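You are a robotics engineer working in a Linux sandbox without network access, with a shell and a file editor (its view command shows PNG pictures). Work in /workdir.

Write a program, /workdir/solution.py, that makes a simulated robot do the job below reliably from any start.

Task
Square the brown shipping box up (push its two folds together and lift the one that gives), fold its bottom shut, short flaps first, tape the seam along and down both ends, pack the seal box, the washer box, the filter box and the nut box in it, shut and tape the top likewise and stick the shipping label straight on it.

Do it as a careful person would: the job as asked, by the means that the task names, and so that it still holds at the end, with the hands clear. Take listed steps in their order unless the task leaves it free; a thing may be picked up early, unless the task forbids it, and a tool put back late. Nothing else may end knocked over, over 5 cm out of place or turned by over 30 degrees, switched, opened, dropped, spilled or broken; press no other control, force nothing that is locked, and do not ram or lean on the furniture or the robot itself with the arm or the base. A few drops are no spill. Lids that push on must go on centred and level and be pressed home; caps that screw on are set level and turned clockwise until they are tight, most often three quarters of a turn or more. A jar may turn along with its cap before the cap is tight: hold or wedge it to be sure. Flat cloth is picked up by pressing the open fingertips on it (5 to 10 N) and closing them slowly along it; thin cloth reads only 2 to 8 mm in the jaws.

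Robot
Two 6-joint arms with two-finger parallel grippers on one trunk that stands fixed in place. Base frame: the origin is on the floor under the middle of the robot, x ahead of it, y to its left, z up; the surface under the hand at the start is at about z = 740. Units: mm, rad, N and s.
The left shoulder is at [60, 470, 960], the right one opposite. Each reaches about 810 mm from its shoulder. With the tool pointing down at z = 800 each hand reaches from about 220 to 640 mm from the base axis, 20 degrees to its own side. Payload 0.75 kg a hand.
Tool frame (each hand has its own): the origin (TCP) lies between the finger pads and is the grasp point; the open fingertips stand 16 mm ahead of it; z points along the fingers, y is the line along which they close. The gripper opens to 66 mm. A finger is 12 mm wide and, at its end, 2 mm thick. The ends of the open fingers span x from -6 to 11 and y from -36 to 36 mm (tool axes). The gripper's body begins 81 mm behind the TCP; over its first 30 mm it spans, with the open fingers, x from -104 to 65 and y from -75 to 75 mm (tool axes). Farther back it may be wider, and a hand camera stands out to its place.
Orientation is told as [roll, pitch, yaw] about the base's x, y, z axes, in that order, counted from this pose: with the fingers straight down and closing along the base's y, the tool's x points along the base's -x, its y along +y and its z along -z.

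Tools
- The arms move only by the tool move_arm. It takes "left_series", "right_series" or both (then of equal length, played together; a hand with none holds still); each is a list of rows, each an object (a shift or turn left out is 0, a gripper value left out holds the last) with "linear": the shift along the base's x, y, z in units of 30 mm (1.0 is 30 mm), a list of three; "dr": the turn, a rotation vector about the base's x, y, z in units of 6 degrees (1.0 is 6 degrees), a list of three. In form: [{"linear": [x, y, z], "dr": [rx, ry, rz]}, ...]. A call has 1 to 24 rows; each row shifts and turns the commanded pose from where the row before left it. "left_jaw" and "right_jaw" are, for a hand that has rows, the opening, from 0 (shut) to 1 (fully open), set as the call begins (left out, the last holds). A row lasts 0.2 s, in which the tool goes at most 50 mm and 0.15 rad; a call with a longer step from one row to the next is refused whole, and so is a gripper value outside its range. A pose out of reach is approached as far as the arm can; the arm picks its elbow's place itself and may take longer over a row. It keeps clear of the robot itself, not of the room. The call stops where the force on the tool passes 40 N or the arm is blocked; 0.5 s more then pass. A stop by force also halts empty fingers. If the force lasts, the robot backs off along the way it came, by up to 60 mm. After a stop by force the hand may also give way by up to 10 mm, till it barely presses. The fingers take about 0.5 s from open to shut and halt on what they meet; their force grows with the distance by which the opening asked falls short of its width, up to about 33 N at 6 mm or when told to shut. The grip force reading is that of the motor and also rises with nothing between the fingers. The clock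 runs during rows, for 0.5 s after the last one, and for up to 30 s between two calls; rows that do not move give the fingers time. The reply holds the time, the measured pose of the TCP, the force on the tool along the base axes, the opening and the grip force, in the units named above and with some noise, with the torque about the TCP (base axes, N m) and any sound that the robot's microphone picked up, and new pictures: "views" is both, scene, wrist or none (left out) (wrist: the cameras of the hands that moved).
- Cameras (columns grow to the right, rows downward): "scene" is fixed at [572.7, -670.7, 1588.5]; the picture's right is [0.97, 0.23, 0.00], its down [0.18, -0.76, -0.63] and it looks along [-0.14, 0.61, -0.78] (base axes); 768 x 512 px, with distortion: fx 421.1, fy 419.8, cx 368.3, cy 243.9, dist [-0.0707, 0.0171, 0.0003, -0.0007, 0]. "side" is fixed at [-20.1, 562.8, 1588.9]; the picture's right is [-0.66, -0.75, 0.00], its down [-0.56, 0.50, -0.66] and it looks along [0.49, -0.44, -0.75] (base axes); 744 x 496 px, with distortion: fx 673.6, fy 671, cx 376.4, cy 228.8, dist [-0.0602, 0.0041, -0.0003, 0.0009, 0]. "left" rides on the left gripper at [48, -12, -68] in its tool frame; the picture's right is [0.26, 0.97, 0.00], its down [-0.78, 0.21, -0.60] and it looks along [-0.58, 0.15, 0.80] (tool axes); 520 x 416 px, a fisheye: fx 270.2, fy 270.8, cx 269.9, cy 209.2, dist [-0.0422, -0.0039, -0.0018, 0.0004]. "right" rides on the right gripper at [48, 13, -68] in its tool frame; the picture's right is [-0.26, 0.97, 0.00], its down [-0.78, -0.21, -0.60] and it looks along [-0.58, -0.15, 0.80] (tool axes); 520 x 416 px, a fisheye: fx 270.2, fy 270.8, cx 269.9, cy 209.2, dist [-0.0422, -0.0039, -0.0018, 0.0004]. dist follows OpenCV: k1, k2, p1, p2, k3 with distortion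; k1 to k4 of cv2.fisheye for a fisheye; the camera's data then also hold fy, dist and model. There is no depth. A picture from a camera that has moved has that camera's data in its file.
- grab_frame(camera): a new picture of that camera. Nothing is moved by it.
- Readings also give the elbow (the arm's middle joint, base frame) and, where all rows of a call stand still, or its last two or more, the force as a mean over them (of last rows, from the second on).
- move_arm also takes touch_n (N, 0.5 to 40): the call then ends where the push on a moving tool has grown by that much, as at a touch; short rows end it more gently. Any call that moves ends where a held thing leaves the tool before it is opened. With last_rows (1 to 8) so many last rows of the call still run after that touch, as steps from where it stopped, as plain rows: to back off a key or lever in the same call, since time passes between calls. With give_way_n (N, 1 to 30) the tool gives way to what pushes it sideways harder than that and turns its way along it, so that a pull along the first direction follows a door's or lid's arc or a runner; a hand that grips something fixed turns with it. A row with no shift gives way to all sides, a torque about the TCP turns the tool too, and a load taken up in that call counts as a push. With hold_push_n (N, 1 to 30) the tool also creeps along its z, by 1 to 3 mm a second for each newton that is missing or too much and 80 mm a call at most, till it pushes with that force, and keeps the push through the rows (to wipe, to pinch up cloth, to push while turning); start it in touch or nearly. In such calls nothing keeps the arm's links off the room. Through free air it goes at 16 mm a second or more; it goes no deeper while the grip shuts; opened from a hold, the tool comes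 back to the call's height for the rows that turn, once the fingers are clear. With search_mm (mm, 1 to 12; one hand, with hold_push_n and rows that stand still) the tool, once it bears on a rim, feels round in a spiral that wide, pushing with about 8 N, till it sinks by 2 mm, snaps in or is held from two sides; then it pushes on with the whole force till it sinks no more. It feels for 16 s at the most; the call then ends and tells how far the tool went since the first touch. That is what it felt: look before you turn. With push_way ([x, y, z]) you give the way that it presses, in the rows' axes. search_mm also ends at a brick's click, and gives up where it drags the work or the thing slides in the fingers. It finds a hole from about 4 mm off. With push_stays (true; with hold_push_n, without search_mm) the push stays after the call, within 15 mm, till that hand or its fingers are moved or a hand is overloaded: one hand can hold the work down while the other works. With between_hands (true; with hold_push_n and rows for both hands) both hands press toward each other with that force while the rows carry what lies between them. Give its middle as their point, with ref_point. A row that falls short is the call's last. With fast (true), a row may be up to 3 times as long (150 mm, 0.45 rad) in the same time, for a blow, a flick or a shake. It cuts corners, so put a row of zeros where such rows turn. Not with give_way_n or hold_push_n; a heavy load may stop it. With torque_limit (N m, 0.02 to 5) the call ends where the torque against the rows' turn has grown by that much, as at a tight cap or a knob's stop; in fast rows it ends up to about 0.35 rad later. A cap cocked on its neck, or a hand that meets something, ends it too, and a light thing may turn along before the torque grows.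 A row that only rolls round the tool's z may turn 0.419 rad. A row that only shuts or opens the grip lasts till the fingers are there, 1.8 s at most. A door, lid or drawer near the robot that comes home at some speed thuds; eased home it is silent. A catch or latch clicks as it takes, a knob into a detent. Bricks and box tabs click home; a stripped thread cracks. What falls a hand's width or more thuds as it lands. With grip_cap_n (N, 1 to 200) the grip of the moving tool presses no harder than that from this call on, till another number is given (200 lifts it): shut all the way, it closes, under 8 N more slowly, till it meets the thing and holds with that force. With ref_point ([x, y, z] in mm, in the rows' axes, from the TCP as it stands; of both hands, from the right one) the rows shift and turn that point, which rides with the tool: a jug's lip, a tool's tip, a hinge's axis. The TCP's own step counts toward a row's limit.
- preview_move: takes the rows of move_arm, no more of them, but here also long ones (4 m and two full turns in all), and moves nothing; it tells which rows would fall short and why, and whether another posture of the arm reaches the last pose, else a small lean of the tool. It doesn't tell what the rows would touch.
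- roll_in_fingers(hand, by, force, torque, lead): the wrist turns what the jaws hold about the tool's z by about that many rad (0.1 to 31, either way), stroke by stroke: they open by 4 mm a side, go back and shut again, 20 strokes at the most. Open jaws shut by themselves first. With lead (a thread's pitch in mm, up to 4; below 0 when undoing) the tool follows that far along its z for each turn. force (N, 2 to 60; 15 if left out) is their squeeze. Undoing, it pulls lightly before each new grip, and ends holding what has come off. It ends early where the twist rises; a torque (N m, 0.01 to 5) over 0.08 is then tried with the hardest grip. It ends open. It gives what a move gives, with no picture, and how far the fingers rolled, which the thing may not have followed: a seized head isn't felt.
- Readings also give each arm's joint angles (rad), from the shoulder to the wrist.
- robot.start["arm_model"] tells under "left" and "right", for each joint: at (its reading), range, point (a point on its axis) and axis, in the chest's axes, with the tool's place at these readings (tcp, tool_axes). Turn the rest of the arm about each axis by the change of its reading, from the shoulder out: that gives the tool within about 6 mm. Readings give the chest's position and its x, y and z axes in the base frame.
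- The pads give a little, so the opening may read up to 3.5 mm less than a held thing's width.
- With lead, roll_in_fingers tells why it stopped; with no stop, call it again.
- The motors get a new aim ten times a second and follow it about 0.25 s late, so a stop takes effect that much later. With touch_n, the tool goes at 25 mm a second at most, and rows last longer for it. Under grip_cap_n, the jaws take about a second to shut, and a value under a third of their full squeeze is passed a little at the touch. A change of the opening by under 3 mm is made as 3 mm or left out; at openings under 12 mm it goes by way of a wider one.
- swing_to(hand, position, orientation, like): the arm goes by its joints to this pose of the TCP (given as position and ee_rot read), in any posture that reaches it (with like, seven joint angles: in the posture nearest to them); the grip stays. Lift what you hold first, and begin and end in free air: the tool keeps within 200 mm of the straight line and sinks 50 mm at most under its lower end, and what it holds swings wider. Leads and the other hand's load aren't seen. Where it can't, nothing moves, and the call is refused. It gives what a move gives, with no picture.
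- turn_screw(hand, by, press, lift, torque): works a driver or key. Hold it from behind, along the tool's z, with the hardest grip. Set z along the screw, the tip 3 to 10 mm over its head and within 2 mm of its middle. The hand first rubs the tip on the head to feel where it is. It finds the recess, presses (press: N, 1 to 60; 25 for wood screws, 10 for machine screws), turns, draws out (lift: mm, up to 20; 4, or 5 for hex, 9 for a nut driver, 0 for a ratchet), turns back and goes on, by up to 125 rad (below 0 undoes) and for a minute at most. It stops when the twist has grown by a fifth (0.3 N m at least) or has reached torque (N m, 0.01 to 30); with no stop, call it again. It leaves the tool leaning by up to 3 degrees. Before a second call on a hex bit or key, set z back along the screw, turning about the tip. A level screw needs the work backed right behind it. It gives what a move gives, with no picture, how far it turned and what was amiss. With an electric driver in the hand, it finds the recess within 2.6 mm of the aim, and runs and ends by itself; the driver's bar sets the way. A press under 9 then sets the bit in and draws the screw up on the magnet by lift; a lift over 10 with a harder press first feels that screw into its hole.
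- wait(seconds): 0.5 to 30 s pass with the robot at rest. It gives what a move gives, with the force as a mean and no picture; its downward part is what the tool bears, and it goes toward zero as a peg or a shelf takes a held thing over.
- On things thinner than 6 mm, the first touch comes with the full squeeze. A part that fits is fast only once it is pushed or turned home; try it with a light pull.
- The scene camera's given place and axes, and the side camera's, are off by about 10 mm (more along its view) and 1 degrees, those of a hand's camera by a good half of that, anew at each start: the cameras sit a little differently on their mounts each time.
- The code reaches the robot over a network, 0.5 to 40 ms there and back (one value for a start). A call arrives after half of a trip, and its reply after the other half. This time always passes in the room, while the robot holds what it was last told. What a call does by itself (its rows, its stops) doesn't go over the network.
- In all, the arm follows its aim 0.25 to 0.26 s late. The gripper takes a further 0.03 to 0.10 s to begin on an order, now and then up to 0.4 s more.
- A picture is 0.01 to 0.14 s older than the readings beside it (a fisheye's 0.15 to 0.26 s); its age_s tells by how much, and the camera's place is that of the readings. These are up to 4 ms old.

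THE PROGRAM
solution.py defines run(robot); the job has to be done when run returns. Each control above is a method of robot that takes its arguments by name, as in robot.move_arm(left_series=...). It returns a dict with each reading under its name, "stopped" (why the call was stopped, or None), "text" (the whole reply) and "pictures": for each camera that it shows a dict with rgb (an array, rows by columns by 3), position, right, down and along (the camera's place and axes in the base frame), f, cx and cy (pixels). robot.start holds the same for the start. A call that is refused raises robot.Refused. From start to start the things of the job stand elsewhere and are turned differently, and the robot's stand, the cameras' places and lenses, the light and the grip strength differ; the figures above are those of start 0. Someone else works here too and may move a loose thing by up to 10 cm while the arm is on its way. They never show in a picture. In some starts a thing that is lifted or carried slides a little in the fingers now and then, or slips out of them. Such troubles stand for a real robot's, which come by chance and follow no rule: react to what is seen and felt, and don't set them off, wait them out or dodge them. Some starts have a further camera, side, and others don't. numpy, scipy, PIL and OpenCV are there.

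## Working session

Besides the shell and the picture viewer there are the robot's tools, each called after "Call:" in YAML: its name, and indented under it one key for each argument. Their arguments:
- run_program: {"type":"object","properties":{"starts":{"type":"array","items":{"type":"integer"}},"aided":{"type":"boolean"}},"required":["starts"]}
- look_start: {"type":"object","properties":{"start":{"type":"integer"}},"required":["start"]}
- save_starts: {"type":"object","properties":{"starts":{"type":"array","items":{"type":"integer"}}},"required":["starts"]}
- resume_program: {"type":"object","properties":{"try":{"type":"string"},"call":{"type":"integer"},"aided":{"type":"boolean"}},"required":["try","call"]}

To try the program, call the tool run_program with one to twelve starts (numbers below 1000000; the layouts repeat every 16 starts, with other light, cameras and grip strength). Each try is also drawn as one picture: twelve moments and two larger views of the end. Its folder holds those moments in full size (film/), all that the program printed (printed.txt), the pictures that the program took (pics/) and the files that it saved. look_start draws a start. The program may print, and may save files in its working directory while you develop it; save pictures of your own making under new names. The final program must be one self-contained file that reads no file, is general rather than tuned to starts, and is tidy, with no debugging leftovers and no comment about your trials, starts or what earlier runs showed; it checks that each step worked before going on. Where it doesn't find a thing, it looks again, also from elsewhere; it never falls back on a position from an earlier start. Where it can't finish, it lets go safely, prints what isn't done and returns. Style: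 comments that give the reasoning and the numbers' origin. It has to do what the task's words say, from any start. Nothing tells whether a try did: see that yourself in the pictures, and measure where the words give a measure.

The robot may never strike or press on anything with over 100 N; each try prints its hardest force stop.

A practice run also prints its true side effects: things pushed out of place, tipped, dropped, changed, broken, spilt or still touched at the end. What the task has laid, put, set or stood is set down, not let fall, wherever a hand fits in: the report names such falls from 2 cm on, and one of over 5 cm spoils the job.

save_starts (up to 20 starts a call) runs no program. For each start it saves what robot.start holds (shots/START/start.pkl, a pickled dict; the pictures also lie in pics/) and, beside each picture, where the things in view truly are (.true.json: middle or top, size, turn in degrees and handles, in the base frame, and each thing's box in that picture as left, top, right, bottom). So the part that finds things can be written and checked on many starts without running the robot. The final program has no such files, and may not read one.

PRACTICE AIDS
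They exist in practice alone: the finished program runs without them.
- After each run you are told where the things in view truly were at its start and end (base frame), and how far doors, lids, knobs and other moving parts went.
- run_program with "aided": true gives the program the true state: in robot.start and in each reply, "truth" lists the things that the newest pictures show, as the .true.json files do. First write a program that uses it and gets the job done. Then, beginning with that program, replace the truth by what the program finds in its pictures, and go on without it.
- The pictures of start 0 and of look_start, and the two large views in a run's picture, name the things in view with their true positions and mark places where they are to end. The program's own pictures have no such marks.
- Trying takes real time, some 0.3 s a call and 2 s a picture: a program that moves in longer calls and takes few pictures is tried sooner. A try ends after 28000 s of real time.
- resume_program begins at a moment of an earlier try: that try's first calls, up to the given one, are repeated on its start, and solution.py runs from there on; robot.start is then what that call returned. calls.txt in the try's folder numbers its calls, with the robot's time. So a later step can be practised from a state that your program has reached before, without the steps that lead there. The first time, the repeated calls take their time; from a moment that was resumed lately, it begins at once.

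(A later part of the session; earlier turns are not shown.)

Call:
run_program:
  starts: [304,305,306,307,309,310,311,313,316,317,318,319]

```text
start 304: the program ran to its end; ended at 1048 s after 745 calls; force stops 0; side effects: none; picture: runs/107_start304/film.png
truly, at the start (base frame, mm): brown shipping box middle [438.0, 69.0, 742.0], turned -101.0 degrees; seal box middle [442.0, 400.0, 764.0], turned -44.0 degrees; brown shipping box inside top [394.0, 78.0, 818.0], turned -101.0 degrees; washer box middle [513.0, 470.0, 766.0], turned -49.0 degrees; filter box middle [533.0, 307.0, 763.0], turned -47.0 degrees; nut box middle [604.0, 377.0, 765.0], turned -43.0 degrees; shipping label middle [439.0, -465.0, 821.0], turned -94.0 degrees; brown shipping box back bottom flap middle [321.0, -60.0, 751.0], turned to 0.0 degrees (shut 90.0, open 0.0); brown shipping box back wall middle [408.0, -78.0, 751.0], turned to 178.0 degrees (shut 90.0, open 0.0); brown shipping box front bottom flap middle [351.0, 87.0, 742.0], turned to 0.0 degrees (shut 90.0, open 0.0); brown shipping box left bottom flap middle [362.0, 120.0, 748.0], turned to 0.0 degrees (shut 90.0, open 0.0); brown shipping box back top flap middle [495.0, -96.0, 751.0], turned to 0.0 degrees (shut 90.0, open 0.0); brown shipping box left wall middle [445.0, 103.0, 748.0], turned to 2.0 degrees (shut 90.0, open 0.0); brown shipping box front top flap middle [525.0, 51.0, 742.0], turned to 0.0 degrees (shut 90.0, open 0.0); brown shipping box left top flap middle [528.0, 87.0, 748.0], turned to 0.0 degrees (shut 90.0, open 0.0); order board middle [519.0, 392.0, 743.0], turned -136.0 degrees
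truly, at the end (base frame, mm): brown shipping box middle [363.0, -40.0, 792.0], turned 152.0 degrees; seal box middle [404.0, -9.0, 764.0], turned -119.0 degrees; brown shipping box inside top [399.0, 28.0, 748.0], turned 152.0 degrees; washer box middle [417.0, 63.0, 767.0], turned -27.0 degrees; filter box middle [350.0, 16.0, 764.0], turned -117.0 degrees; nut box middle [388.0, 0.0, 800.0], turned -116.0 degrees; shipping label middle [384.0, 1.0, 845.0], turned -116.0 degrees; red tape gun middle [418.0, -329.0, 775.0], turned -6.0 degrees; label feeder middle [465.0, -467.0, 783.0], turned -94.0 degrees; tape gun board middle [409.0, -397.0, 743.0], turned -94.0 degrees; order board middle [519.0, 392.0, 743.0], turned -136.0 degrees; brown shipping box right top flap middle [332.0, 64.0, 839.0], turned to 90.0 degrees (shut 90.0, open 0.0); brown shipping box back top flap middle [414.0, 64.0, 843.0], turned to 90.2 degrees (shut 90.0, open 0.0)
truly, parts that move: brown shipping box back bottom flap turns from 90 (shut) to 0 (open) degrees: 0 at the start, -3.3 to 90.3 on the way, 90 at the end; brown shipping box back wall turns from 90 (shut) to 0 (open) degrees: 178 at the start, 45 to 178 on the way, 91.5 at the end; brown shipping box front bottom flap turns from 90 (shut) to 0 (open) degrees: 0 at the start, -3.7 to 90.3 on the way, 90 at the end; brown shipping box left bottom flap turns from 90 (shut) to 0 (open) degrees: 0 at the start, -0.2 to 149.6 on the way, 89.7 at the end; brown shipping box back top flap turns from 90 (shut) to 0 (open) degrees: 0 at the start, -93 to 90.3 on the way, 90.2 at the end; brown shipping box left wall turns from 90 (shut) to 0 (open) degrees: 2 at the start, 2 to 100.6 on the way, 88.5 at the end; brown shipping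 box front top flap turns from 90 (shut) to 0 (open) degrees: 0 at the start, -91.3 to 90.4 on the way, 90.3 at the end; brown shipping box left top flap turns from 90 (shut) to 0 (open) degrees: 0 at the start, 0 to 152.4 on the way, 91.3 at the end
Done after 28 s: find the box and the tape gun.
Done after 157 s: square the box up.
Done after 185 s: stand it bottom up.
Done after 296 s: fold the bottom shut.
Done after 417 s: tape the bottom.
Done after 490 s: turn the box over.
Done after 679 s: pack the four small boxes.
Done after 806 s: fold the top shut.
Done after 930 s: tape the top.
Done after 1043 s: stick the label on.

start 305: the program ran to its end; ended at 1128 s after 821 calls; force stops 0; side effects: none; picture: runs/107_start305/film.png
truly, at the start (base frame, mm): brown shipping box middle [388.0, 7.0, 742.0], turned -77.0 degrees; seal box middle [445.0, 306.0, 764.0], turned -10.0 degrees; brown shipping box inside top [344.0, -3.0, 818.0], turned -77.0 degrees; washer box middle [465.0, 404.0, 766.0], turned -15.0 degrees; filter box middle [572.0, 279.0, 763.0], turned -13.0 degrees; nut box middle [593.0, 377.0, 765.0], turned -9.0 degrees; shipping label middle [464.0, -464.0, 821.0], turned -89.0 degrees; brown shipping box left bottom flap middle [297.0, 21.0, 748.0], turned to 0.0 degrees (shut 90.0, open 0.0); brown shipping box front bottom flap middle [301.0, -14.0, 742.0], turned to 0.0 degrees (shut 90.0, open 0.0); brown shipping box left wall middle [380.0, 41.0, 748.0], turned to 2.0 degrees (shut 90.0, open 0.0); brown shipping box back bottom flap middle [336.0, -159.0, 751.0], turned to 0.0 degrees (shut 90.0, open 0.0); order board middle [514.0, 343.0, 743.0], turned -102.0 degrees; brown shipping box left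 top flap middle [462.0, 61.0, 748.0], turned to 0.0 degrees (shut 90.0, open 0.0); brown shipping box back wall middle [422.0, -139.0, 751.0], turned to 178.0 degrees (shut 90.0, open 0.0); brown shipping box front top flap middle [474.0, 27.0, 742.0], turned to 0.0 degrees (shut 90.0, open 0.0); brown shipping box back top flap middle [509.0, -119.0, 751.0], turned to 0.0 degrees (shut 90.0, open 0.0)
truly, at the end (base frame, mm): brown shipping box middle [362.0, -57.0, 792.0], turned 151.0 degrees; seal box middle [400.0, -29.0, 764.0], turned -118.0 degrees; washer box middle [418.0, 46.0, 767.0], turned -29.0 degrees; nut box middle [385.0, -12.0, 801.0], turned -117.0 degrees; shipping label middle [384.0, -15.0, 845.0], turned -116.0 degrees; red tape gun middle [424.0, -329.0, 775.0], turned 1.0 degrees; label feeder middle [490.0, -463.0, 783.0], turned -89.0 degrees; tape gun board middle [428.0, -400.0, 743.0], turned -89.0 degrees; order board middle [514.0, 343.0, 743.0], turned -102.0 degrees; brown shipping box right top flap middle [334.0, 47.0, 839.0], turned to 90.0 degrees (shut 90.0, open 0.0)
truly, parts that move: brown shipping box left bottom flap turns from 90 (shut) to 0 (open) degrees: 0 at the start, 0 to 147.9 on the way, 89.7 at the end; brown shipping box front bottom flap turns from 90 (shut) to 0 (open) degrees: 0 at the start, -1.8 to 90.4 on the way, 90 at the end; brown shipping box left wall turns from 90 (shut) to 0 (open) degrees: 2 at the start, 2 to 97.3 on the way, 88.5 at the end; brown shipping box back bottom flap turns from 90 (shut) to 0 (open) degrees: 0 at the start, -2.3 to 90.3 on the way, 90 at the end; brown shipping box left top flap turns from 90 (shut) to 0 (open) degrees: 0 at the start, 0 to 153 on the way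, 91.6 at the end; brown shipping box back wall turns from 90 (shut) to 0 (open) degrees: 178 at the start, 45 to 178 on the way, 91.5 at the end; brown shipping box front top flap turns from 90 (shut) to 0 (open) degrees: 0 at the start, -89.9 to 90.4 on the way, 90.3 at the end; brown shipping box back top flap turns from 90 (shut) to 0 (open) degrees: 0 at the start, -90.1 to 90.3 on the way, 90.2 at the end
Done after 28 s: find the box and the tape gun.
Done after 257 s: square the box up.
Done after 286 s: stand it bottom up.
Done after 380 s: fold the bottom shut.
Done after 503 s: tape the bottom.
Done after 575 s: turn the box over.
Done after 763 s: pack the four small boxes.
Done after 886 s: fold the top shut.
Done after 1015 s: tape the top.
Done after 1123 s: stick the label on.

start 306: the program ran to its end; ended at 1045 s after 738 calls; force stops 0; side effects: none; picture: runs/107_start306/film.png
truly, at the start (base frame, mm): brown shipping box middle [431.0, -61.0, 742.0], turned -94.0 degrees; seal box middle [535.0, 318.0, 764.0], turned -86.0 degrees; brown shipping box inside top [387.0, -59.0, 818.0], turned -94.0 degrees; washer box middle [635.0, 322.0, 766.0], turned -91.0 degrees; filter box middle [539.0, 188.0, 763.0], turned -89.0 degrees; nut box middle [639.0, 192.0, 765.0], turned -85.0 degrees; shipping label middle [487.0, -555.0, 821.0], turned -87.0 degrees; brown shipping box front bottom flap middle [343.0, -56.0, 742.0], turned to 0.0 degrees (shut 90.0, open 0.0); brown shipping box back bottom flap middle [333.0, -205.0, 751.0], turned to 0.0 degrees (shut 90.0, open 0.0); brown shipping box left bottom flap middle [349.0, -21.0, 748.0], turned to 0.0 degrees (shut 90.0, open 0.0); brown shipping box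 back wall middle [421.0, -211.0, 751.0], turned to 178.0 degrees (shut 90.0, open 0.0); brown shipping box left wall middle [433.0, -26.0, 748.0], turned to 2.0 degrees (shut 90.0, open 0.0); wiping cloth middle [474.0, 590.0, 766.0], its own corners [[575.0, 555.0, 742.0], [476.0, 585.0, 741.0], [346.0, 660.0, 741.0], [471.0, 551.0, 781.0]], 17% lying open; brown shipping box front top flap middle [520.0, -67.0, 742.0], turned to 0.0 degrees (shut 90.0, open 0.0); brown shipping box left top flap middle [518.0, -32.0, 748.0], turned to 0.0 degrees (shut 90.0, open 0.0); brown shipping box back top flap middle [510.0, -217.0, 751.0], turned to 0.0 degrees (shut 90.0, open 0.0)
truly, at the end (base frame, mm): brown shipping box middle [364.0, -84.0, 792.0], turned 150.0 degrees; seal box middle [408.0, -58.0, 764.0], turned -119.0 degrees; brown shipping box inside top [403.0, -18.0, 748.0], turned 150.0 degrees; washer box middle [424.0, 16.0, 765.0], turned -29.0 degrees; filter box middle [354.0, -25.0, 764.0], turned -120.0 degrees; nut box middle [394.0, -44.0, 799.0], turned -119.0 degrees; shipping label middle [384.0, -40.0, 845.0], turned -119.0 degrees; red tape gun middle [441.0, -423.0, 775.0], turned 4.0 degrees; tape gun board middle [449.0, -492.0, 743.0], turned -87.0 degrees; label feeder middle [513.0, -553.0, 783.0], turned -87.0 degrees; wiping cloth middle [474.0, 590.0, 766.0], its own corners [[575.0, 555.0, 742.0], [476.0, 585.0, 741.0], [346.0, 660.0, 741.0], [471.0, 551.0, 781.0]], 17% lying open; brown shipping box front top flap middle [383.0, -51.0, 843.0], turned to 90.3 degrees (shut 90.0, open 0.0)
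truly, parts that move: brown shipping box front bottom flap turns from 90 (shut) to 0 (open) degrees: 0 at the start, -2.7 to 90.3 on the way, 90 at the end; brown shipping box back bottom flap turns from 90 (shut) to 0 (open) degrees: 0 at the start, -2.2 to 90.3 on the way, 90 at the end; brown shipping box left bottom flap turns from 90 (shut) to 0 (open) degrees: 0 at the start, -0.1 to 148.7 on the way, 89.7 at the end; brown shipping box back wall turns from 90 (shut) to 0 (open) degrees: 178 at the start, 45 to 178 on the way, 91.5 at the end; brown shipping box left wall turns from 90 (shut) to 0 (open) degrees: 2 at the start, 2 to 135 on the way, 88.5 at the end; brown shipping box front top flap turns from 90 (shut) to 0 (open) degrees: 0 at the start, -89.1 to 90.4 on the way, 90.3 at the end; brown shipping box left top flap turns from 90 (shut) to 0 (open) degrees: 0 at the start, 0 to 152.7 on the way, 91.5 at the end; brown shipping box back top flap turns from 90 (shut) to 0 (open) degrees: 0 at the start, -87 to 90.4 on the way, 90.2 at the end
Done after 29 s: find the box and the tape gun.
Done after 156 s: square the box up.
Done after 185 s: stand it bottom up.
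Done after 280 s: fold the bottom shut.
Done after 414 s: tape the bottom.
Done after 484 s: turn the box over.
Done after 672 s: pack the four small boxes.
Done after 795 s: fold the top shut.
Done after 929 s: tape the top.
Done after 1040 s: stick the label on.

start 307: the program ran to its end; ended at 1051 s after 750 calls; force stops 0; side effects: none; picture: runs/107_start307/film.png
truly, at the start (base frame, mm): brown shipping box middle [445.0, 51.0, 742.0], turned -110.0 degrees; seal box middle [622.0, 430.0, 764.0], turned 164.0 degrees; brown shipping box inside top [403.0, 65.0, 818.0], turned -110.0 degrees; washer box middle [591.0, 335.0, 766.0], turned 159.0 degrees; filter box middle [499.0, 470.0, 763.0], turned 161.0 degrees; nut box middle [468.0, 375.0, 765.0], turned 165.0 degrees; shipping label middle [483.0, -448.0, 821.0], turned -95.0 degrees; brown shipping box back bottom flap middle [311.0, -61.0, 751.0], turned to 0.0 degrees (shut 90.0, open 0.0); brown shipping box back wall middle [395.0, -91.0, 751.0], turned to 178.0 degrees (shut 90.0, open 0.0); brown shipping box back top flap middle [478.0, -120.0, 751.0], turned to 0.0 degrees (shut 90.0, open 0.0); brown shipping box front bottom flap middle [361.0, 80.0, 742.0], turned to 0.0 degrees (shut 90.0, open 0.0); brown shipping box right top flap middle [463.0, -152.0, 744.0], turned to -0.0 degrees (shut 90.0, open 0.0); brown shipping box left bottom flap middle [377.0, 112.0, 748.0], turned to 0.0 degrees (shut 90.0, open 0.0); brown shipping box left wall middle [457.0, 84.0, 748.0], turned to 2.0 degrees (shut 90.0, open 0.0); brown shipping box front top flap middle [529.0, 21.0, 742.0], turned to 0.0 degrees (shut 90.0, open 0.0); brown shipping box left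 top flap middle [537.0, 55.0, 748.0], turned to 0.0 degrees (shut 90.0, open 0.0)
truly, at the end (base frame, mm): brown shipping box middle [368.0, -85.0, 792.0], turned 152.0 degrees; seal box middle [408.0, -59.0, 764.0], turned 62.0 degrees; brown shipping box inside top [404.0, -18.0, 748.0], turned 152.0 degrees; washer box middle [424.0, 17.0, 765.0], turned 152.0 degrees; filter box middle [355.0, -28.0, 765.0], turned 61.0 degrees; nut box middle [394.0, -43.0, 800.0], turned 63.0 degrees; shipping label middle [389.0, -41.0, 845.0], turned -116.0 degrees; red tape gun middle [457.0, -308.0, 775.0], turned -7.0 degrees; label feeder middle [509.0, -451.0, 783.0], turned -95.0 degrees; tape gun board middle [454.0, -380.0, 743.0], turned -95.0 degrees; brown shipping box front top flap middle [386.0, -52.0, 843.0], turned to 90.3 degrees (shut 90.0, open 0.0); order board middle [550.0, 401.0, 743.0], turned 72.0 degrees
truly, parts that move: brown shipping box back bottom flap turns from 90 (shut) to 0 (open) degrees: 0 at the start, -3.2 to 90.3 on the way, 90 at the end; brown shipping box back wall turns from 90 (shut) to 0 (open) degrees: 178 at the start, 45 to 178 on the way, 91.6 at the end; brown shipping box back top flap turns from 90 (shut) to 0 (open) degrees: 0 at the start, -87.2 to 90.4 on the way, 90.2 at the end; brown shipping box front bottom flap turns from 90 (shut) to 0 (open) degrees: 0 at the start, -3.8 to 90.3 on the way, 90 at the end; brown shipping box right top flap turns from 90 (shut) to 0 (open) degrees: -0 at the start, -0 to 138.9 on the way, 90 at the end; brown shipping box left bottom flap turns from 90 (shut) to 0 (open) degrees: 0 at the start, -0.7 to 148.1 on the way, 89.7 at the end; brown shipping box left wall turns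 from 90 (shut) to 0 (open) degrees: 2 at the start, 2 to 97.5 on the way, 88.4 at the end; brown shipping box front top flap turns from 90 (shut) to 0 (open) degrees: 0 at the start, -90.3 to 90.4 on the way, 90.3 at the end
Done after 28 s: find the box and the tape gun.
Done after 160 s: square the box up.
Done after 188 s: stand it bottom up.
Done after 299 s: fold the bottom shut.
Done after 428 s: tape the bottom.
Done after 498 s: turn the box over.
Done after 684 s: pack the four small boxes.
Done after 808 s: fold the top shut.
Done after 938 s: tape the top.
Done after 1046 s: stick the label on.

start 309: the program ran to its end; ended at 1315 s after 930 calls; force stops 0; side effects: none; picture: runs/107_start309/film.png
truly, at the start (base frame, mm): brown shipping box middle [500.0, 34.0, 742.0], turned -88.0 degrees; seal box middle [602.0, 294.0, 764.0], turned 103.0 degrees; brown shipping box inside top [455.0, 32.0, 818.0], turned -88.0 degrees; washer box middle [504.0, 275.0, 766.0], turned 98.0 degrees; filter box middle [578.0, 421.0, 763.0], turned 100.0 degrees; nut box middle [480.0, 403.0, 765.0], turned 104.0 degrees; shipping label middle [486.0, -518.0, 821.0], turned -92.0 degrees; brown shipping box back bottom flap middle [416.0, -119.0, 751.0], turned to 0.0 degrees (shut 90.0, open 0.0); brown shipping box front bottom flap middle [411.0, 31.0, 742.0], turned to 0.0 degrees (shut 90.0, open 0.0); brown shipping box left bottom flap middle [414.0, 66.0, 748.0], turned to 0.0 degrees (shut 90.0, open 0.0); order board middle [542.0, 343.0, 743.0], turned 11.0 degrees; brown shipping box right bottom flap middle [421.0, -154.0, 744.0], turned to -0.0 degrees (shut 90.0, open 0.0); brown shipping box back wall middle [505.0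, -116.0, 751.0], turned to 178.0 degrees (shut 90.0, open 0.0); brown shipping box left wall middle [499.0, 69.0, 748.0], turned to 2.0 degrees (shut 90.0, open 0.0); brown shipping box right wall middle [506.0, -151.0, 744.0], turned to 2.0 degrees (shut 90.0, open 0.0); brown shipping box left top flap middle [583.0, 72.0, 748.0], turned to 0.0 degrees (shut 90.0, open 0.0)
truly, at the end (base frame, mm): brown shipping box middle [369.0, -58.0, 792.0], turned 144.0 degrees; seal box middle [412.0, -32.0, 764.0], turned 55.0 degrees; brown shipping box inside top [414.0, 4.0, 748.0], turned 144.0 degrees; washer box middle [439.0, 38.0, 765.0], turned 145.0 degrees; filter box middle [360.0, 5.0, 764.0], turned 54.0 degrees; nut box middle [397.0, -16.0, 801.0], turned 57.0 degrees; shipping label middle [399.0, -19.0, 845.0], turned -123.0 degrees; red tape gun middle [451.0, -381.0, 775.0], turned -2.0 degrees; tape gun board middle [454.0, -452.0, 743.0], turned -92.0 degrees; label feeder middle [512.0, -519.0, 783.0], turned -92.0 degrees; order board middle [542.0, 343.0, 743.0], turned 11.0 degrees; wiping cloth middle [474.0, 640.0, 766.0], its own corners [[574.0, 605.0, 742.0], [475.0, 635.0, 741.0], [346.0, 711.0, 741.0], [471.0, 601.0, 781.0]], 17% lying open; brown shipping box right top flap middle [354.0, 49.0, 839.0], turned to 90.0 degrees (shut 90.0, open 0.0)
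truly, parts that move: brown shipping box back bottom flap turns from 90 (shut) to 0 (open) degrees: 0 at the start, -2.6 to 90.3 on the way, 90 at the end; brown shipping box front bottom flap turns from 90 (shut) to 0 (open) degrees: 0 at the start, -2 to 90.3 on the way, 90 at the end; brown shipping box left bottom flap turns from 90 (shut) to 0 (open) degrees: 0 at the start, 0 to 149 on the way, 89.7 at the end; brown shipping box right bottom flap turns from 90 (shut) to 0 (open) degrees: -0 at the start, -0 to 150 on the way, 89.7 at the end; brown shipping box back wall turns from 90 (shut) to 0 (open) degrees: 178 at the start, 45 to 178 on the way, 91.4 at the end; brown shipping box left wall turns from 90 (shut) to 0 (open) degrees: 2 at the start, 2 to 135 on the way, 88.6 at the end; brown shipping box right wall turns from 90 (shut) to 0 (open) degrees: 2 at the start, 2 to 135 on the way, 88.6 at the end; brown shipping box left top flap turns from 90 (shut) to 0 (open) degrees: 0 at the start, 0 to 152.5 on the way, 91.3 at the end
Done after 28 s: find the box and the tape gun.
Done after 228 s: square the box up.
Done after 256 s: stand it bottom up.
Done after 346 s: fold the bottom shut.
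Done after 471 s: tape the bottom.
Done after 543 s: turn the box over.
Done after 731 s: pack the four small boxes.
Done after 857 s: fold the top shut.
Snag: the roller does not get over the edge.
Done after 1210 s: tape the top.
Done after 1310 s: stick the label on.

start 310: the program ran to its end; ended at 1113 s after 804 calls; force stops 0; side effects: none; picture: runs/107_start310/film.png
truly, at the start (base frame, mm): brown shipping box middle [422.0, 221.0, 742.0], turned -107.0 degrees; seal box middle [540.0, 552.0, 764.0], turned -175.0 degrees; brown shipping box inside top [379.0, 234.0, 818.0], turned -107.0 degrees; washer box middle [544.0, 452.0, 766.0], turned 180.0 degrees; filter box middle [410.0, 546.0, 763.0], turned -178.0 degrees; nut box middle [415.0, 446.0, 765.0], turned -174.0 degrees; shipping label middle [475.0, -368.0, 821.0], turned -90.0 degrees; brown shipping box back bottom flap middle [292.0, 104.0, 751.0], turned to 0.0 degrees (shut 90.0, open 0.0); brown shipping box back wall middle [377.0, 78.0, 751.0], turned to 178.0 degrees (shut 90.0, open 0.0); brown shipping box back top flap middle [462.0, 52.0, 751.0], turned to 0.0 degrees (shut 90.0, open 0.0); brown shipping box front bottom flap middle [337.0, 247.0, 742.0], turned to 0.0 degrees (shut 90.0, open 0.0); brown shipping box left bottom flap middle [351.0, 280.0, 748.0], turned to 0.0 degrees (shut 90.0, open 0.0); brown shipping box left wall middle [432.0, 255.0, 748.0], turned to 2.0 degrees (shut 90.0, open 0.0); brown shipping box front top flap middle [506.0, 195.0, 742.0], turned to 0.0 degrees (shut 90.0, open 0.0); brown shipping box left top flap middle [513.0, 229.0, 748.0], turned to 0.0 degrees (shut 90.0, open 0.0); order board middle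 [482.0, 500.0, 743.0], turned 93.0 degrees
truly, at the end (base frame, mm): brown shipping box middle [361.0, -41.0, 792.0], turned 149.0 degrees; seal box middle [404.0, -12.0, 764.0], turned 60.0 degrees; brown shipping box inside top [400.0, 25.0, 748.0], turned 149.0 degrees; washer box middle [422.0, 62.0, 767.0], turned 151.0 degrees; filter box middle [351.0, 17.0, 764.0], turned 59.0 degrees; nut box middle [390.0, -1.0, 799.0], turned 61.0 degrees; shipping label middle [383.0, 1.0, 845.0], turned -118.0 degrees; label feeder middle [501.0, -369.0, 783.0], turned -90.0 degrees; tape gun board middle [440.0, -303.0, 743.0], turned -90.0 degrees; red tape gun middle [436.0, -238.0, 775.0], turned 1.0 degrees; order board middle [482.0, 500.0, 743.0], turned 93.0 degrees; brown shipping box right top flap middle [336.0, 65.0, 839.0], turned to 90.0 degrees (shut 90.0, open 0.0); brown shipping box back top flap middle [417.0, 61.0, 843.0], turned to 90.2 degrees (shut 90.0, open 0.0); brown shipping box right wall middle [302.0, 84.0, 792.0], turned to 88.5 degrees (shut 90.0, open 0.0); brown shipping box back wall middle [436.0, 93.0, 792.0], turned to 91.5 degrees (shut 90.0, open 0.0)
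truly, parts that move: brown shipping box back bottom flap turns from 90 (shut) to 0 (open) degrees: 0 at the start, -3.3 to 90.3 on the way, 90 at the end; brown shipping box back wall turns from 90 (shut) to 0 (open) degrees: 178 at the start, 45 to 178 on the way, 91.5 at the end; brown shipping box back top flap turns from 90 (shut) to 0 (open) degrees: 0 at the start, -92.1 to 90.4 on the way, 90.2 at the end; brown shipping box front bottom flap turns from 90 (shut) to 0 (open) degrees: 0 at the start, -4.6 to 90.3 on the way, 90 at the end; brown shipping box left bottom flap turns from 90 (shut) to 0 (open) degrees: 0 at the start, -1 to 148.7 on the way, 89.7 at the end; brown shipping box left wall turns from 90 (shut) to 0 (open) degrees: 2 at the start, 2 to 97.8 on the way, 88.5 at the end; brown shipping box front top flap turns from 90 (shut) to 0 (open) degrees: 0 at the start, -90.1 to 90.4 on the way, 90.3 at the end; brown shipping box left top flap turns from 90 (shut) to 0 (open) degrees: 0 at the start, 0 to 153.1 on the way, 91.7 at the end
Done after 28 s: find the box and the tape gun.
Done after 175 s: square the box up.
Done after 204 s: stand it bottom up.
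Done after 316 s: fold the bottom shut.
Done after 440 s: tape the bottom.
Done after 511 s: turn the box over.
Snag: stopped in row 4 (left hand): the held thing left the tool; the commanded pose is now the measured one.
Done after 737 s: pack the four small boxes.
Done after 861 s: fold the top shut.
Done after 991 s: tape the top.
Done after 1108 s: stick the label on.

start 311: the program ran to its end; ended at 1089 s after 765 calls; force stops 0; side effects: none; picture: runs/107_start311/film.png
truly, at the start (base frame, mm): brown shipping box middle [420.0, 195.0, 742.0], turned -105.0 degrees; seal box middle [434.0, 447.0, 764.0], turned 92.0 degrees; brown shipping box inside top [377.0, 206.0, 818.0], turned -105.0 degrees; washer box middle [334.0, 447.0, 766.0], turned 87.0 degrees; filter box middle [434.0, 577.0, 763.0], turned 89.0 degrees; nut box middle [334.0, 577.0, 765.0], turned 93.0 degrees; shipping label middle [459.0, -371.0, 821.0], turned -88.0 degrees; brown shipping box back bottom flap middle [296.0, 73.0, 751.0], turned to 0.0 degrees (shut 90.0, open 0.0); brown shipping box back wall middle [381.0, 50.0, 751.0], turned to 178.0 degrees (shut 90.0, open 0.0); brown shipping box back top flap middle [467.0, 27.0, 751.0], turned to 0.0 degrees (shut 90.0, open 0.0); brown shipping box front bottom flap middle [334.0, 218.0, 742.0], turned to 0.0 degrees (shut 90.0, open 0.0); brown shipping box left bottom flap middle [347.0, 251.0, 748.0], turned to 0.0 degrees (shut 90.0, open 0.0); brown shipping box left wall middle [429.0, 229.0, 748.0], turned to 2.0 degrees (shut 90.0, open 0.0); brown shipping box front top flap middle [506.0, 172.0, 742.0], turned to 0.0 degrees (shut 90.0, open 0.0); red tape gun middle [415.0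, -237.0, 775.0], turned 2.0 degrees; brown shipping box left top flap middle [511.0, 207.0, 748.0], turned to 0.0 degrees (shut 90.0, open 0.0)
truly, at the end (base frame, mm): brown shipping box middle [366.0, -28.0, 792.0], turned 153.0 degrees; seal box middle [407.0, -2.0, 764.0], turned 64.0 degrees; brown shipping box inside top [401.0, 40.0, 748.0], turned 153.0 degrees; washer box middle [417.0, 77.0, 767.0], turned 154.0 degrees; filter box middle [349.0, 31.0, 765.0], turned -117.0 degrees; nut box middle [391.0, 16.0, 800.0], turned -116.0 degrees; shipping label middle [387.0, 16.0, 845.0], turned -114.0 degrees; label feeder middle [485.0, -370.0, 783.0], turned -88.0 degrees; order board middle [384.0, 507.0, 743.0], turned 0.0 degrees; tape gun board middle [422.0, -307.0, 743.0], turned -88.0 degrees; red tape gun middle [414.0, -237.0, 775.0], turned 1.0 degrees; brown shipping box right top flap middle [334.0, 75.0, 839.0], turned to 90.0 degrees (shut 90.0, open 0.0); brown shipping box back top flap middle [415.0, 77.0, 843.0], turned to 90.1 degrees (shut 90.0, open 0.0); brown shipping box right wall middle [300.0, 92.0, 792.0], turned to 88.5 degrees (shut 90.0, open 0.0); brown shipping box back wall middle [432.0, 111.0, 792.0], turned to 91.5 degrees (shut 90.0, open 0.0)
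truly, parts that move: brown shipping box back bottom flap turns from 90 (shut) to 0 (open) degrees: 0 at the start, -3.4 to 90.3 on the way, 90 at the end; brown shipping box back wall turns from 90 (shut) to 0 (open) degrees: 178 at the start, 45 to 178 on the way, 91.5 at the end; brown shipping box back top flap turns from 90 (shut) to 0 (open) degrees: 0 at the start, -89.4 to 90.4 on the way, 90.1 at the end; brown shipping box front bottom flap turns from 90 (shut) to 0 (open) degrees: 0 at the start, -3.7 to 90.3 on the way, 90 at the end; brown shipping box left bottom flap turns from 90 (shut) to 0 (open) degrees: 0 at the start, -0.1 to 148.9 on the way, 89.7 at the end; brown shipping box left wall turns from 90 (shut) to 0 (open) degrees: 2 at the start, 2 to 98.8 on the way, 88.5 at the end; brown shipping box front top flap turns from 90 (shut) to 0 (open) degrees: 0 at the start, -90.6 to 90.4 on the way, 90.3 at the end; brown shipping box left top flap turns from 90 (shut) to 0 (open) degrees: 0 at the start, 0 to 152.8 on the way, 91.5 at the end
Done after 28 s: find the box and the tape gun.
Done after 164 s: square the box up.
Done after 195 s: stand it bottom up.
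Done after 307 s: fold the bottom shut.
Done after 430 s: tape the bottom.
Done after 503 s: turn the box over.
Done after 708 s: pack the four small boxes.
Done after 838 s: fold the top shut.
Done after 968 s: tape the top.
Done after 1084 s: stick the label on.

start 313: the program ran to its end; ended at 1081 s after 771 calls; force stops 0; side effects: none; picture: runs/107_start313/film.png
truly, at the start (base frame, mm): brown shipping box middle [447.0, 26.0, 742.0], turned -81.0 degrees; seal box middle [622.0, 387.0, 764.0], turned -154.0 degrees; brown shipping box inside top [403.0, 19.0, 818.0], turned -81.0 degrees; washer box middle [663.0, 296.0, 766.0], turned -159.0 degrees; filter box middle [504.0, 334.0, 763.0], turned -157.0 degrees; nut box middle [545.0, 243.0, 765.0], turned -153.0 degrees; shipping label middle [488.0, -503.0, 821.0], turned -93.0 degrees; brown shipping box left wall middle [441.0, 61.0, 748.0], turned to 2.0 degrees (shut 90.0, open 0.0); brown shipping box left bottom flap middle [357.0, 48.0, 748.0], turned to 0.0 degrees (shut 90.0, open 0.0); brown shipping box left top flap middle [525.0, 74.0, 748.0], turned to 0.0 degrees (shut 90.0, open 0.0); brown shipping box front bottom flap middle [359.0, 12.0, 742.0], turned to 0.0 degrees (shut 90.0, open 0.0); brown shipping box back bottom flap middle [382.0, -136.0, 751.0], turned to 0.0 degrees (shut 90.0, open 0.0); brown shipping box front top flap middle [534.0, 40.0, 742.0], turned to 0.0 degrees (shut 90.0, open 0.0); order board middle [588.0, 317.0, 743.0], turned 114.0 degrees; brown shipping box right bottom flap middle [392.0, -170.0, 744.0], turned to -0.0 degrees (shut 90.0, open 0.0); brown shipping box back wall middle [470.0, -122.0, 751.0], turned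 to 178.0 degrees (shut 90.0, open 0.0)
truly, at the end (base frame, mm): brown shipping box middle [371.0, -62.0, 792.0], turned 150.0 degrees; seal box middle [412.0, -35.0, 764.0], turned 61.0 degrees; brown shipping box inside top [410.0, 4.0, 748.0], turned 150.0 degrees; washer box middle [427.0, 41.0, 767.0], turned 150.0 degrees; filter box middle [355.0, -2.0, 764.0], turned 59.0 degrees; nut box middle [395.0, -20.0, 801.0], turned 62.0 degrees; shipping label middle [398.0, -26.0, 845.0], turned -119.0 degrees; red tape gun middle [454.0, -365.0, 775.0], turned -3.0 degrees; tape gun board middle [456.0, -436.0, 743.0], turned -93.0 degrees; label feeder middle [514.0, -504.0, 783.0], turned -93.0 degrees; brown shipping box right top flap middle [345.0, 43.0, 839.0], turned to 90.0 degrees (shut 90.0, open 0.0); wiping cloth middle [474.0, 640.0, 766.0], its own corners [[574.0, 605.0, 742.0], [475.0, 635.0, 741.0], [346.0, 711.0, 741.0], [471.0, 601.0, 781.0]], 17% lying open
truly, parts that move: brown shipping box left wall turns from 90 (shut) to 0 (open) degrees: 2 at the start, 2 to 135 on the way, 88.6 at the end; brown shipping box left bottom flap turns from 90 (shut) to 0 (open) degrees: 0 at the start, -0.1 to 148.4 on the way, 89.7 at the end; brown shipping box left top flap turns from 90 (shut) to 0 (open) degrees: 0 at the start, 0 to 152.5 on the way, 91.4 at the end; brown shipping box front bottom flap turns from 90 (shut) to 0 (open) degrees: 0 at the start, -2.3 to 90.3 on the way, 90 at the end; brown shipping box back bottom flap turns from 90 (shut) to 0 (open) degrees: 0 at the start, -2.5 to 90.3 on the way, 90 at the end; brown shipping box front top flap turns from 90 (shut) to 0 (open) degrees: 0 at the start, -91.5 to 90.4 on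 the way, 90.3 at the end; brown shipping box right bottom flap turns from 90 (shut) to 0 (open) degrees: -0 at the start, -0 to 150.3 on the way, 89.7 at the end; brown shipping box back wall turns from 90 (shut) to 0 (open) degrees: 178 at the start, 45 to 178 on the way, 91.4 at the end
Done after 28 s: find the box and the tape gun.
Done after 160 s: square the box up.
Done after 188 s: stand it bottom up.
Done after 283 s: fold the bottom shut.
Done after 410 s: tape the bottom.
Done after 482 s: turn the box over.
Snag: stopped in row 4 (left hand): the held thing left the tool; the commanded pose is now the measured one.
Done after 711 s: pack the four small boxes.
Done after 836 s: fold the top shut.
Done after 964 s: tape the top.
Done after 1076 s: stick the label on.

start 316: the program ran to its end; ended at 1027 s after 745 calls; force stops 0; side effects: none; picture: runs/107_start316/film.png
truly, at the start (base frame, mm): brown shipping box middle [402.0, 85.0, 742.0], turned -107.0 degrees; seal box middle [556.0, 424.0, 764.0], turned -174.0 degrees; brown shipping box inside top [359.0, 98.0, 818.0], turned -107.0 degrees; washer box middle [564.0, 324.0, 766.0], turned -179.0 degrees; filter box middle [427.0, 415.0, 763.0], turned -177.0 degrees; nut box middle [434.0, 315.0, 765.0], turned -173.0 degrees; shipping label middle [450.0, -400.0, 821.0], turned -90.0 degrees; brown shipping box back bottom flap middle [274.0, -32.0, 751.0], turned to 0.0 degrees (shut 90.0, open 0.0); brown shipping box back wall middle [359.0, -58.0, 751.0], turned to 178.0 degrees (shut 90.0, open 0.0); order board middle [500.0, 370.0, 743.0], turned 94.0 degrees; brown shipping box left bottom flap middle [331.0, 143.0, 748.0], turned to 0.0 degrees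 (shut 90.0, open 0.0); brown shipping box back top flap middle [444.0, -84.0, 751.0], turned to 0.0 degrees (shut 90.0, open 0.0); brown shipping box front bottom flap middle [317.0, 111.0, 742.0], turned to 0.0 degrees (shut 90.0, open 0.0); brown shipping box left wall middle [412.0, 119.0, 748.0], turned to 2.0 degrees (shut 90.0, open 0.0); red tape gun middle [410.0, -265.0, 775.0], turned 0.0 degrees; brown shipping box front top flap middle [487.0, 60.0, 742.0], turned to 0.0 degrees (shut 90.0, open 0.0)
truly, at the end (base frame, mm): brown shipping box middle [362.0, -64.0, 792.0], turned 151.0 degrees; seal box middle [403.0, -34.0, 764.0], turned 61.0 degrees; brown shipping box inside top [400.0, 3.0, 748.0], turned 151.0 degrees; washer box middle [418.0, 40.0, 767.0], turned 153.0 degrees; filter box middle [345.0, -5.0, 764.0], turned 60.0 degrees; nut box middle [382.0, -24.0, 801.0], turned 63.0 degrees; shipping label middle [384.0, -24.0, 845.0], turned -117.0 degrees; label feeder middle [476.0, -400.0, 783.0], turned -90.0 degrees; red tape gun middle [417.0, -265.0, 775.0], turned 1.0 degrees; tape gun board middle [415.0, -335.0, 743.0], turned -90.0 degrees; order board middle [500.0, 370.0, 743.0], turned 94.0 degrees
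truly, parts that move: brown shipping box back bottom flap turns from 90 (shut) to 0 (open) degrees: 0 at the start, -3 to 90.3 on the way, 90 at the end; brown shipping box back wall turns from 90 (shut) to 0 (open) degrees: 178 at the start, 45 to 178 on the way, 91.3 at the end; brown shipping box left bottom flap turns from 90 (shut) to 0 (open) degrees: 0 at the start, -2 to 148.8 on the way, 89.7 at the end; brown shipping box back top flap turns from 90 (shut) to 0 (open) degrees: 0 at the start, -90.9 to 90.3 on the way, 90.2 at the end; brown shipping box front bottom flap turns from 90 (shut) to 0 (open) degrees: 0 at the start, -3.3 to 90.3 on the way, 90 at the end; brown shipping box left wall turns from 90 (shut) to 0 (open) degrees: 2 at the start, 2 to 135 on the way, 88.7 at the end; brown shipping box front top flap turns from 90 (shut) to 0 (open) degrees: 0 at the start, -95.7 to 90.3 on the way, 90.3 at the end; brown shipping box left top flap turns from 90 (shut) to 0 (open) degrees: 0 at the start, 0 to 152.4 on the way, 91.1 at the end
Done after 28 s: find the box and the tape gun.
Done after 154 s: square the box up.
Done after 182 s: stand it bottom up.
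Done after 292 s: fold the bottom shut.
Done after 413 s: tape the bottom.
Done after 484 s: turn the box over.
Done after 671 s: pack the four small boxes.
Done after 792 s: fold the top shut.
Done after 917 s: tape the top.
Done after 1022 s: stick the label on.

start 317: the program ran to its end; ended at 1051 s after 758 calls; force stops 0; side effects: none; picture: runs/107_start317/film.png
truly, at the start (base frame, mm): brown shipping box middle [473.0, 56.0, 742.0], turned -108.0 degrees; seal box middle [405.0, 257.0, 764.0], turned 10.0 degrees; brown shipping box inside top [430.0, 70.0, 818.0], turned -108.0 degrees; washer box middle [391.0, 356.0, 766.0], turned 5.0 degrees; filter box middle [534.0, 276.0, 763.0], turned 7.0 degrees; nut box middle [520.0, 375.0, 765.0], turned 11.0 degrees; shipping label middle [503.0, -498.0, 821.0], turned -86.0 degrees; brown shipping box back bottom flap middle [342.0, -59.0, 751.0], turned to 0.0 degrees (shut 90.0, open 0.0); brown shipping box back wall middle [426.0, -86.0, 751.0], turned to 178.0 degrees (shut 90.0, open 0.0); brown shipping box left bottom flap middle [403.0, 116.0, 748.0], turned to 0.0 degrees (shut 90.0, open 0.0); brown shipping box front bottom flap middle [388.0, 84.0, 742.0], turned to 0.0 degrees (shut 90.0, open 0.0); brown shipping box back top flap middle [511.0, -114.0, 751.0], turned to 0.0 degrees (shut 90.0, open 0.0); brown shipping box left wall middle [483.0, 90.0, 748.0], turned to 2.0 degrees (shut 90.0, open 0.0); order board middle [457.0, 315.0, 743.0], turned -82.0 degrees; brown shipping box front top flap middle [557.0, 29.0, 742.0], turned to 0.0 degrees (shut 90.0, open 0.0); brown shipping box left top flap middle [564.0, 63.0, 748.0], turned to 0.0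 degrees (shut 90.0, open 0.0)
truly, at the end (base frame, mm): brown shipping box middle [361.0, -89.0, 792.0], turned 151.0 degrees; seal box middle [405.0, -59.0, 764.0], turned -120.0 degrees; brown shipping box inside top [397.0, -21.0, 748.0], turned 151.0 degrees; washer box middle [419.0, 15.0, 765.0], turned -29.0 degrees; filter box middle [350.0, -31.0, 764.0], turned -120.0 degrees; nut box middle [391.0, -46.0, 800.0], turned -117.0 degrees; shipping label middle [380.0, -45.0, 845.0], turned -117.0 degrees; red tape gun middle [456.0, -368.0, 775.0], turned 4.0 degrees; tape gun board middle [464.0, -436.0, 743.0], turned -86.0 degrees; order board middle [457.0, 315.0, 743.0], turned -82.0 degrees; label feeder middle [529.0, -497.0, 783.0], turned -86.0 degrees; brown shipping box front top flap middle [379.0, -55.0, 843.0], turned to 90.3 degrees (shut 90.0, open 0.0)
truly, parts that move: brown shipping box back bottom flap turns from 90 (shut) to 0 (open) degrees: 0 at the start, -3.3 to 90.3 on the way, 90 at the end; brown shipping box back wall turns from 90 (shut) to 0 (open) degrees: 178 at the start, 45 to 178 on the way, 91.5 at the end; brown shipping box left bottom flap turns from 90 (shut) to 0 (open) degrees: 0 at the start, 0 to 149.3 on the way, 89.7 at the end; brown shipping box front bottom flap turns from 90 (shut) to 0 (open) degrees: 0 at the start, -4 to 90.3 on the way, 90 at the end; brown shipping box back top flap turns from 90 (shut) to 0 (open) degrees: 0 at the start, -91 to 90.4 on the way, 90.2 at the end; brown shipping box left wall turns from 90 (shut) to 0 (open) degrees: 2 at the start, 2 to 135 on the way, 88.5 at the end; brown shipping box front top flap turns from 90 (shut) to 0 (open) degrees: 0 at the start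, -91.7 to 90.4 on the way, 90.3 at the end; brown shipping box left top flap turns from 90 (shut) to 0 (open) degrees: 0 at the start, 0 to 152.9 on the way, 91.6 at the end
Done after 27 s: find the box and the tape gun.
Done after 151 s: square the box up.
Done after 177 s: stand it bottom up.
Done after 286 s: fold the bottom shut.
Done after 409 s: tape the bottom.
Done after 478 s: turn the box over.
Snag: stopped in row 4 (left hand): the held thing left the tool; the commanded pose is now the measured one.
Done after 693 s: pack the four small boxes.
Done after 813 s: fold the top shut.
Done after 939 s: tape the top.
Done after 1046 s: stick the label on.

start 318: the program ran to its end; ended at 1031 s after 726 calls; force stops 0; side effects: none; picture: runs/107_start318/film.png
truly, at the start (base frame, mm): brown shipping box middle [410.0, 100.0, 742.0], turned -90.0 degrees; seal box middle [413.0, 472.0, 764.0], turned -116.0 degrees; brown shipping box inside top [365.0, 100.0, 818.0], turned -90.0 degrees; washer box middle [501.0, 424.0, 766.0], turned -121.0 degrees; filter box middle [351.0, 357.0, 763.0], turned -119.0 degrees; nut box middle [439.0, 310.0, 765.0], turned -115.0 degrees; shipping label middle [450.0, -400.0, 821.0], turned -90.0 degrees; brown shipping box back bottom flap middle [321.0, -50.0, 751.0], turned to 0.0 degrees (shut 90.0, open 0.0); brown shipping box back wall middle [410.0, -50.0, 751.0], turned to 178.0 degrees (shut 90.0, open 0.0); brown shipping box right bottom flap middle [325.0, -85.0, 744.0], turned to -0.0 degrees (shut 90.0, open 0.0); brown shipping box right wall middle [410.0, -85.0, 744.0], turned to 2.0 degrees (shut 90.0, open 0.0); brown shipping box front bottom flap middle [321.0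, 100.0, 742.0], turned to 0.0 degrees (shut 90.0, open 0.0); order board middle [428.0, 395.0, 743.0], turned 152.0 degrees; brown shipping box back top flap middle [499.0, -50.0, 751.0], turned to 0.0 degrees (shut 90.0, open 0.0); brown shipping box left bottom flap middle [325.0, 135.0, 748.0], turned to 0.0 degrees (shut 90.0, open 0.0); brown shipping box left wall middle [410.0, 135.0, 748.0], turned to 2.0 degrees (shut 90.0, open 0.0)
truly, at the end (base frame, mm): brown shipping box middle [373.0, -57.0, 792.0], turned 150.0 degrees; seal box middle [414.0, -29.0, 764.0], turned 60.0 degrees; brown shipping box inside top [411.0, 9.0, 748.0], turned 150.0 degrees; washer box middle [429.0, 46.0, 767.0], turned 152.0 degrees; filter box middle [362.0, 0.0, 764.0], turned 62.0 degrees; nut box middle [401.0, -15.0, 800.0], turned 62.0 degrees; shipping label middle [395.0, -17.0, 845.0], turned -117.0 degrees; label feeder middle [476.0, -400.0, 783.0], turned -90.0 degrees; red tape gun middle [414.0, -267.0, 775.0], turned 0.0 degrees; tape gun board middle [415.0, -335.0, 743.0], turned -90.0 degrees; order board middle [435.0, 428.0, 743.0], turned 157.0 degrees; brown shipping box right top flap middle [346.0, 47.0, 839.0], turned to 90.0 degrees (shut 90.0, open 0.0)
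truly, parts that move: brown shipping box back bottom flap turns from 90 (shut) to 0 (open) degrees: 0 at the start, -2.2 to 90.3 on the way, 90 at the end; brown shipping box back wall turns from 90 (shut) to 0 (open) degrees: 178 at the start, 45 to 178 on the way, 91.5 at the end; brown shipping box right bottom flap turns from 90 (shut) to 0 (open) degrees: -0 at the start, -0 to 150.2 on the way, 89.7 at the end; brown shipping box right wall turns from 90 (shut) to 0 (open) degrees: 2 at the start, 2 to 135 on the way, 88.5 at the end; brown shipping box front bottom flap turns from 90 (shut) to 0 (open) degrees: 0 at the start, -3.9 to 90.3 on the way, 90 at the end; brown shipping box back top flap turns from 90 (shut) to 0 (open) degrees: 0 at the start, -85.1 to 90.3 on the way, 90.2 at the end; brown shipping box left bottom flap turns from 90 (shut) to 0 (open) degrees: 0 at the start, -1.5 to 148.5 on the way, 89.7 at the end; brown shipping box left wall turns from 90 (shut) to 0 (open) degrees: 2 at the start, 2 to 99.8 on the way, 88.5 at the end
Done after 28 s: find the box and the tape gun.
Done after 151 s: square the box up.
Done after 178 s: stand it bottom up.
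Done after 275 s: fold the bottom shut.
Done after 400 s: tape the bottom.
Done after 471 s: turn the box over.
Done after 666 s: pack the four small boxes.
Done after 792 s: fold the top shut.
Done after 917 s: tape the top.
Done after 1026 s: stick the label on.

start 319: the program ran to its end; ended at 1322 s after 951 calls; force stops 1, the hardest at 50 N; side effects: none; picture: runs/107_start319/film.png
truly, at the start (base frame, mm): brown shipping box middle [489.0, -34.0, 742.0], turned -106.0 degrees; seal box middle [621.0, 311.0, 764.0], turned -173.0 degrees; brown shipping box inside top [446.0, -22.0, 818.0], turned -106.0 degrees; washer box middle [629.0, 211.0, 766.0], turned -178.0 degrees; filter box middle [491.0, 300.0, 763.0], turned -176.0 degrees; nut box middle [499.0, 200.0, 765.0], turned -172.0 degrees; shipping label middle [486.0, -560.0, 821.0], turned -93.0 degrees; brown shipping box back bottom flap middle [363.0, -154.0, 751.0], turned to 0.0 degrees (shut 90.0, open 0.0); brown shipping box back wall middle [448.0, -178.0, 751.0], turned to 178.0 degrees (shut 90.0, open 0.0); wiping cloth middle [474.0, 590.0, 766.0], its own corners [[575.0, 555.0, 742.0], [476.0, 585.0, 741.0], [346.0, 660.0, 741.0], [471.0, 551.0, 781.0]], 17% lying open; brown shipping box front bottom flap middle [404.0, -10.0, 742.0], turned to 0.0 degrees (shut 90.0, open 0.0); brown shipping box left bottom flap middle [417.0, 23.0, 748.0], turned to 0.0 degrees (shut 90.0, open 0.0); brown shipping box back top flap middle [534.0, -203.0, 751.0], turned to 0.0 degrees (shut 90.0, open 0.0); brown shipping box left wall middle [499.0, 0.0, 748.0], turned to 2.0 degrees (shut 90.0, open 0.0); brown shipping box front top flap middle [575.0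, -58.0, 742.0], turned to 0.0 degrees (shut 90.0, open 0.0); brown shipping box left top flap middle [581.0, -24.0, 748.0], turned to 0.0 degrees (shut 90.0, open 0.0)
truly, at the end (base frame, mm): brown shipping box middle [369.0, -74.0, 792.0], turned 151.0 degrees; seal box middle [413.0, -49.0, 764.0], turned 62.0 degrees; brown shipping box inside top [407.0, -8.0, 748.0], turned 151.0 degrees; washer box middle [427.0, 28.0, 767.0], turned 152.0 degrees; filter box middle [352.0, -13.0, 764.0], turned 60.0 degrees; nut box middle [396.0, -31.0, 799.0], turned 60.0 degrees; shipping label middle [391.0, -31.0, 845.0], turned -117.0 degrees; red tape gun middle [451.0, -426.0, 775.0], turned -3.0 degrees; tape gun board middle [455.0, -493.0, 743.0], turned -93.0 degrees; label feeder middle [513.0, -561.0, 783.0], turned -93.0 degrees; wiping cloth middle [474.0, 590.0, 766.0], its own corners [[575.0, 555.0, 742.0], [476.0, 585.0, 741.0], [346.0, 660.0, 741.0], [471.0, 551.0, 781.0]], 17% lying open
truly, parts that move: brown shipping box back bottom flap turns from 90 (shut) to 0 (open) degrees: 0 at the start, -2.5 to 90.3 on the way, 90 at the end; brown shipping box back wall turns from 90 (shut) to 0 (open) degrees: 178 at the start, 45 to 178 on the way, 91.4 at the end; brown shipping box front bottom flap turns from 90 (shut) to 0 (open) degrees: 0 at the start, -2.5 to 90.3 on the way, 90 at the end; brown shipping box left bottom flap turns from 90 (shut) to 0 (open) degrees: 0 at the start, -0.3 to 148.9 on the way, 89.7 at the end; brown shipping box back top flap turns from 90 (shut) to 0 (open) degrees: 0 at the start, -89.1 to 90.4 on the way, 90.2 at the end; brown shipping box left wall turns from 90 (shut) to 0 (open) degrees: 2 at the start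, 2 to 96.9 on the way, 88.6 at the end; brown shipping box front top flap turns from 90 (shut) to 0 (open) degrees: 0 at the start, -84 to 90.4 on the way, 90.3 at the end; brown shipping box left top flap turns from 90 (shut) to 0 (open) degrees: 0 at the start, 0 to 152.6 on the way, 91.5 at the end
Done after 28 s: find the box and the tape gun.
Done after 236 s: square the box up.
Done after 262 s: stand it bottom up.
Done after 353 s: fold the bottom shut.
Snag: stopped in row 4 (right hand): the force on the tool passed its limit at 50 N (the readings are from after the stop); the commanded pose is now the measured one.
Done after 688 s: tape the bottom.
Done after 756 s: turn the box over.
Done after 956 s: pack the four small boxes.
Done after 1079 s: fold the top shut.
Done after 1207 s: tape the top.
Done after 1317 s: stick the label on.
```

```bash
cd /workdir; ls runs/107_start309 runs/107_start309/film; ls runs/107_start309/pics | wc -l; ls runs/107_start309/pics | tail -30 | tr '\n' ' '; grep -c "" /dev/null; grep -H "left the tool" runs/*/log.txt | grep STOP | awk -F"[(']" '{print $1,$3}' | sed 's/runs.//; s/.log.txt://' | tr -s ' ' | tail -40
```

```text
runs/107_start309:
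calls.txt
film
film.png
pics
printed.txt
solution.py

runs/107_start309/film:
00_0s.png
01_39s.png
02_93s.png
03_130s.png
04_222s.png
05_312s.png
06_480s.png
07_660s.png
08_812s.png
09_949s.png
10_1168s.png
11_1315s.png
282
906_left.json 906_left.png 907_right.json 907_right.png 910_left.json 910_left.png 911_right.json 911_right.png 915_left.json 915_left.png 916_right.json 916_right.png 919_right.json 919_right.png 924_right.json 924_right.png 935_left.json 935_left.png 946_left.json 946_left.png 947_right.json 947_right.png 950_left.json 950_left.png 984_left.json 984_left.png 985_right.json 985_right.png 988_left.json 988_left.png 0
052_start4 STOP stopped in row 4 
054_start4 STOP stopped in row 4 
097_start167 STOP grasp_gun
099_start167 STOP grasp_gun
102_start196 STOP lay_label
106_start208 STOP grasp_gun
106_start220 STOP grasp_gun
106_start221 STOP set_down
106_start223 STOP set_down
```

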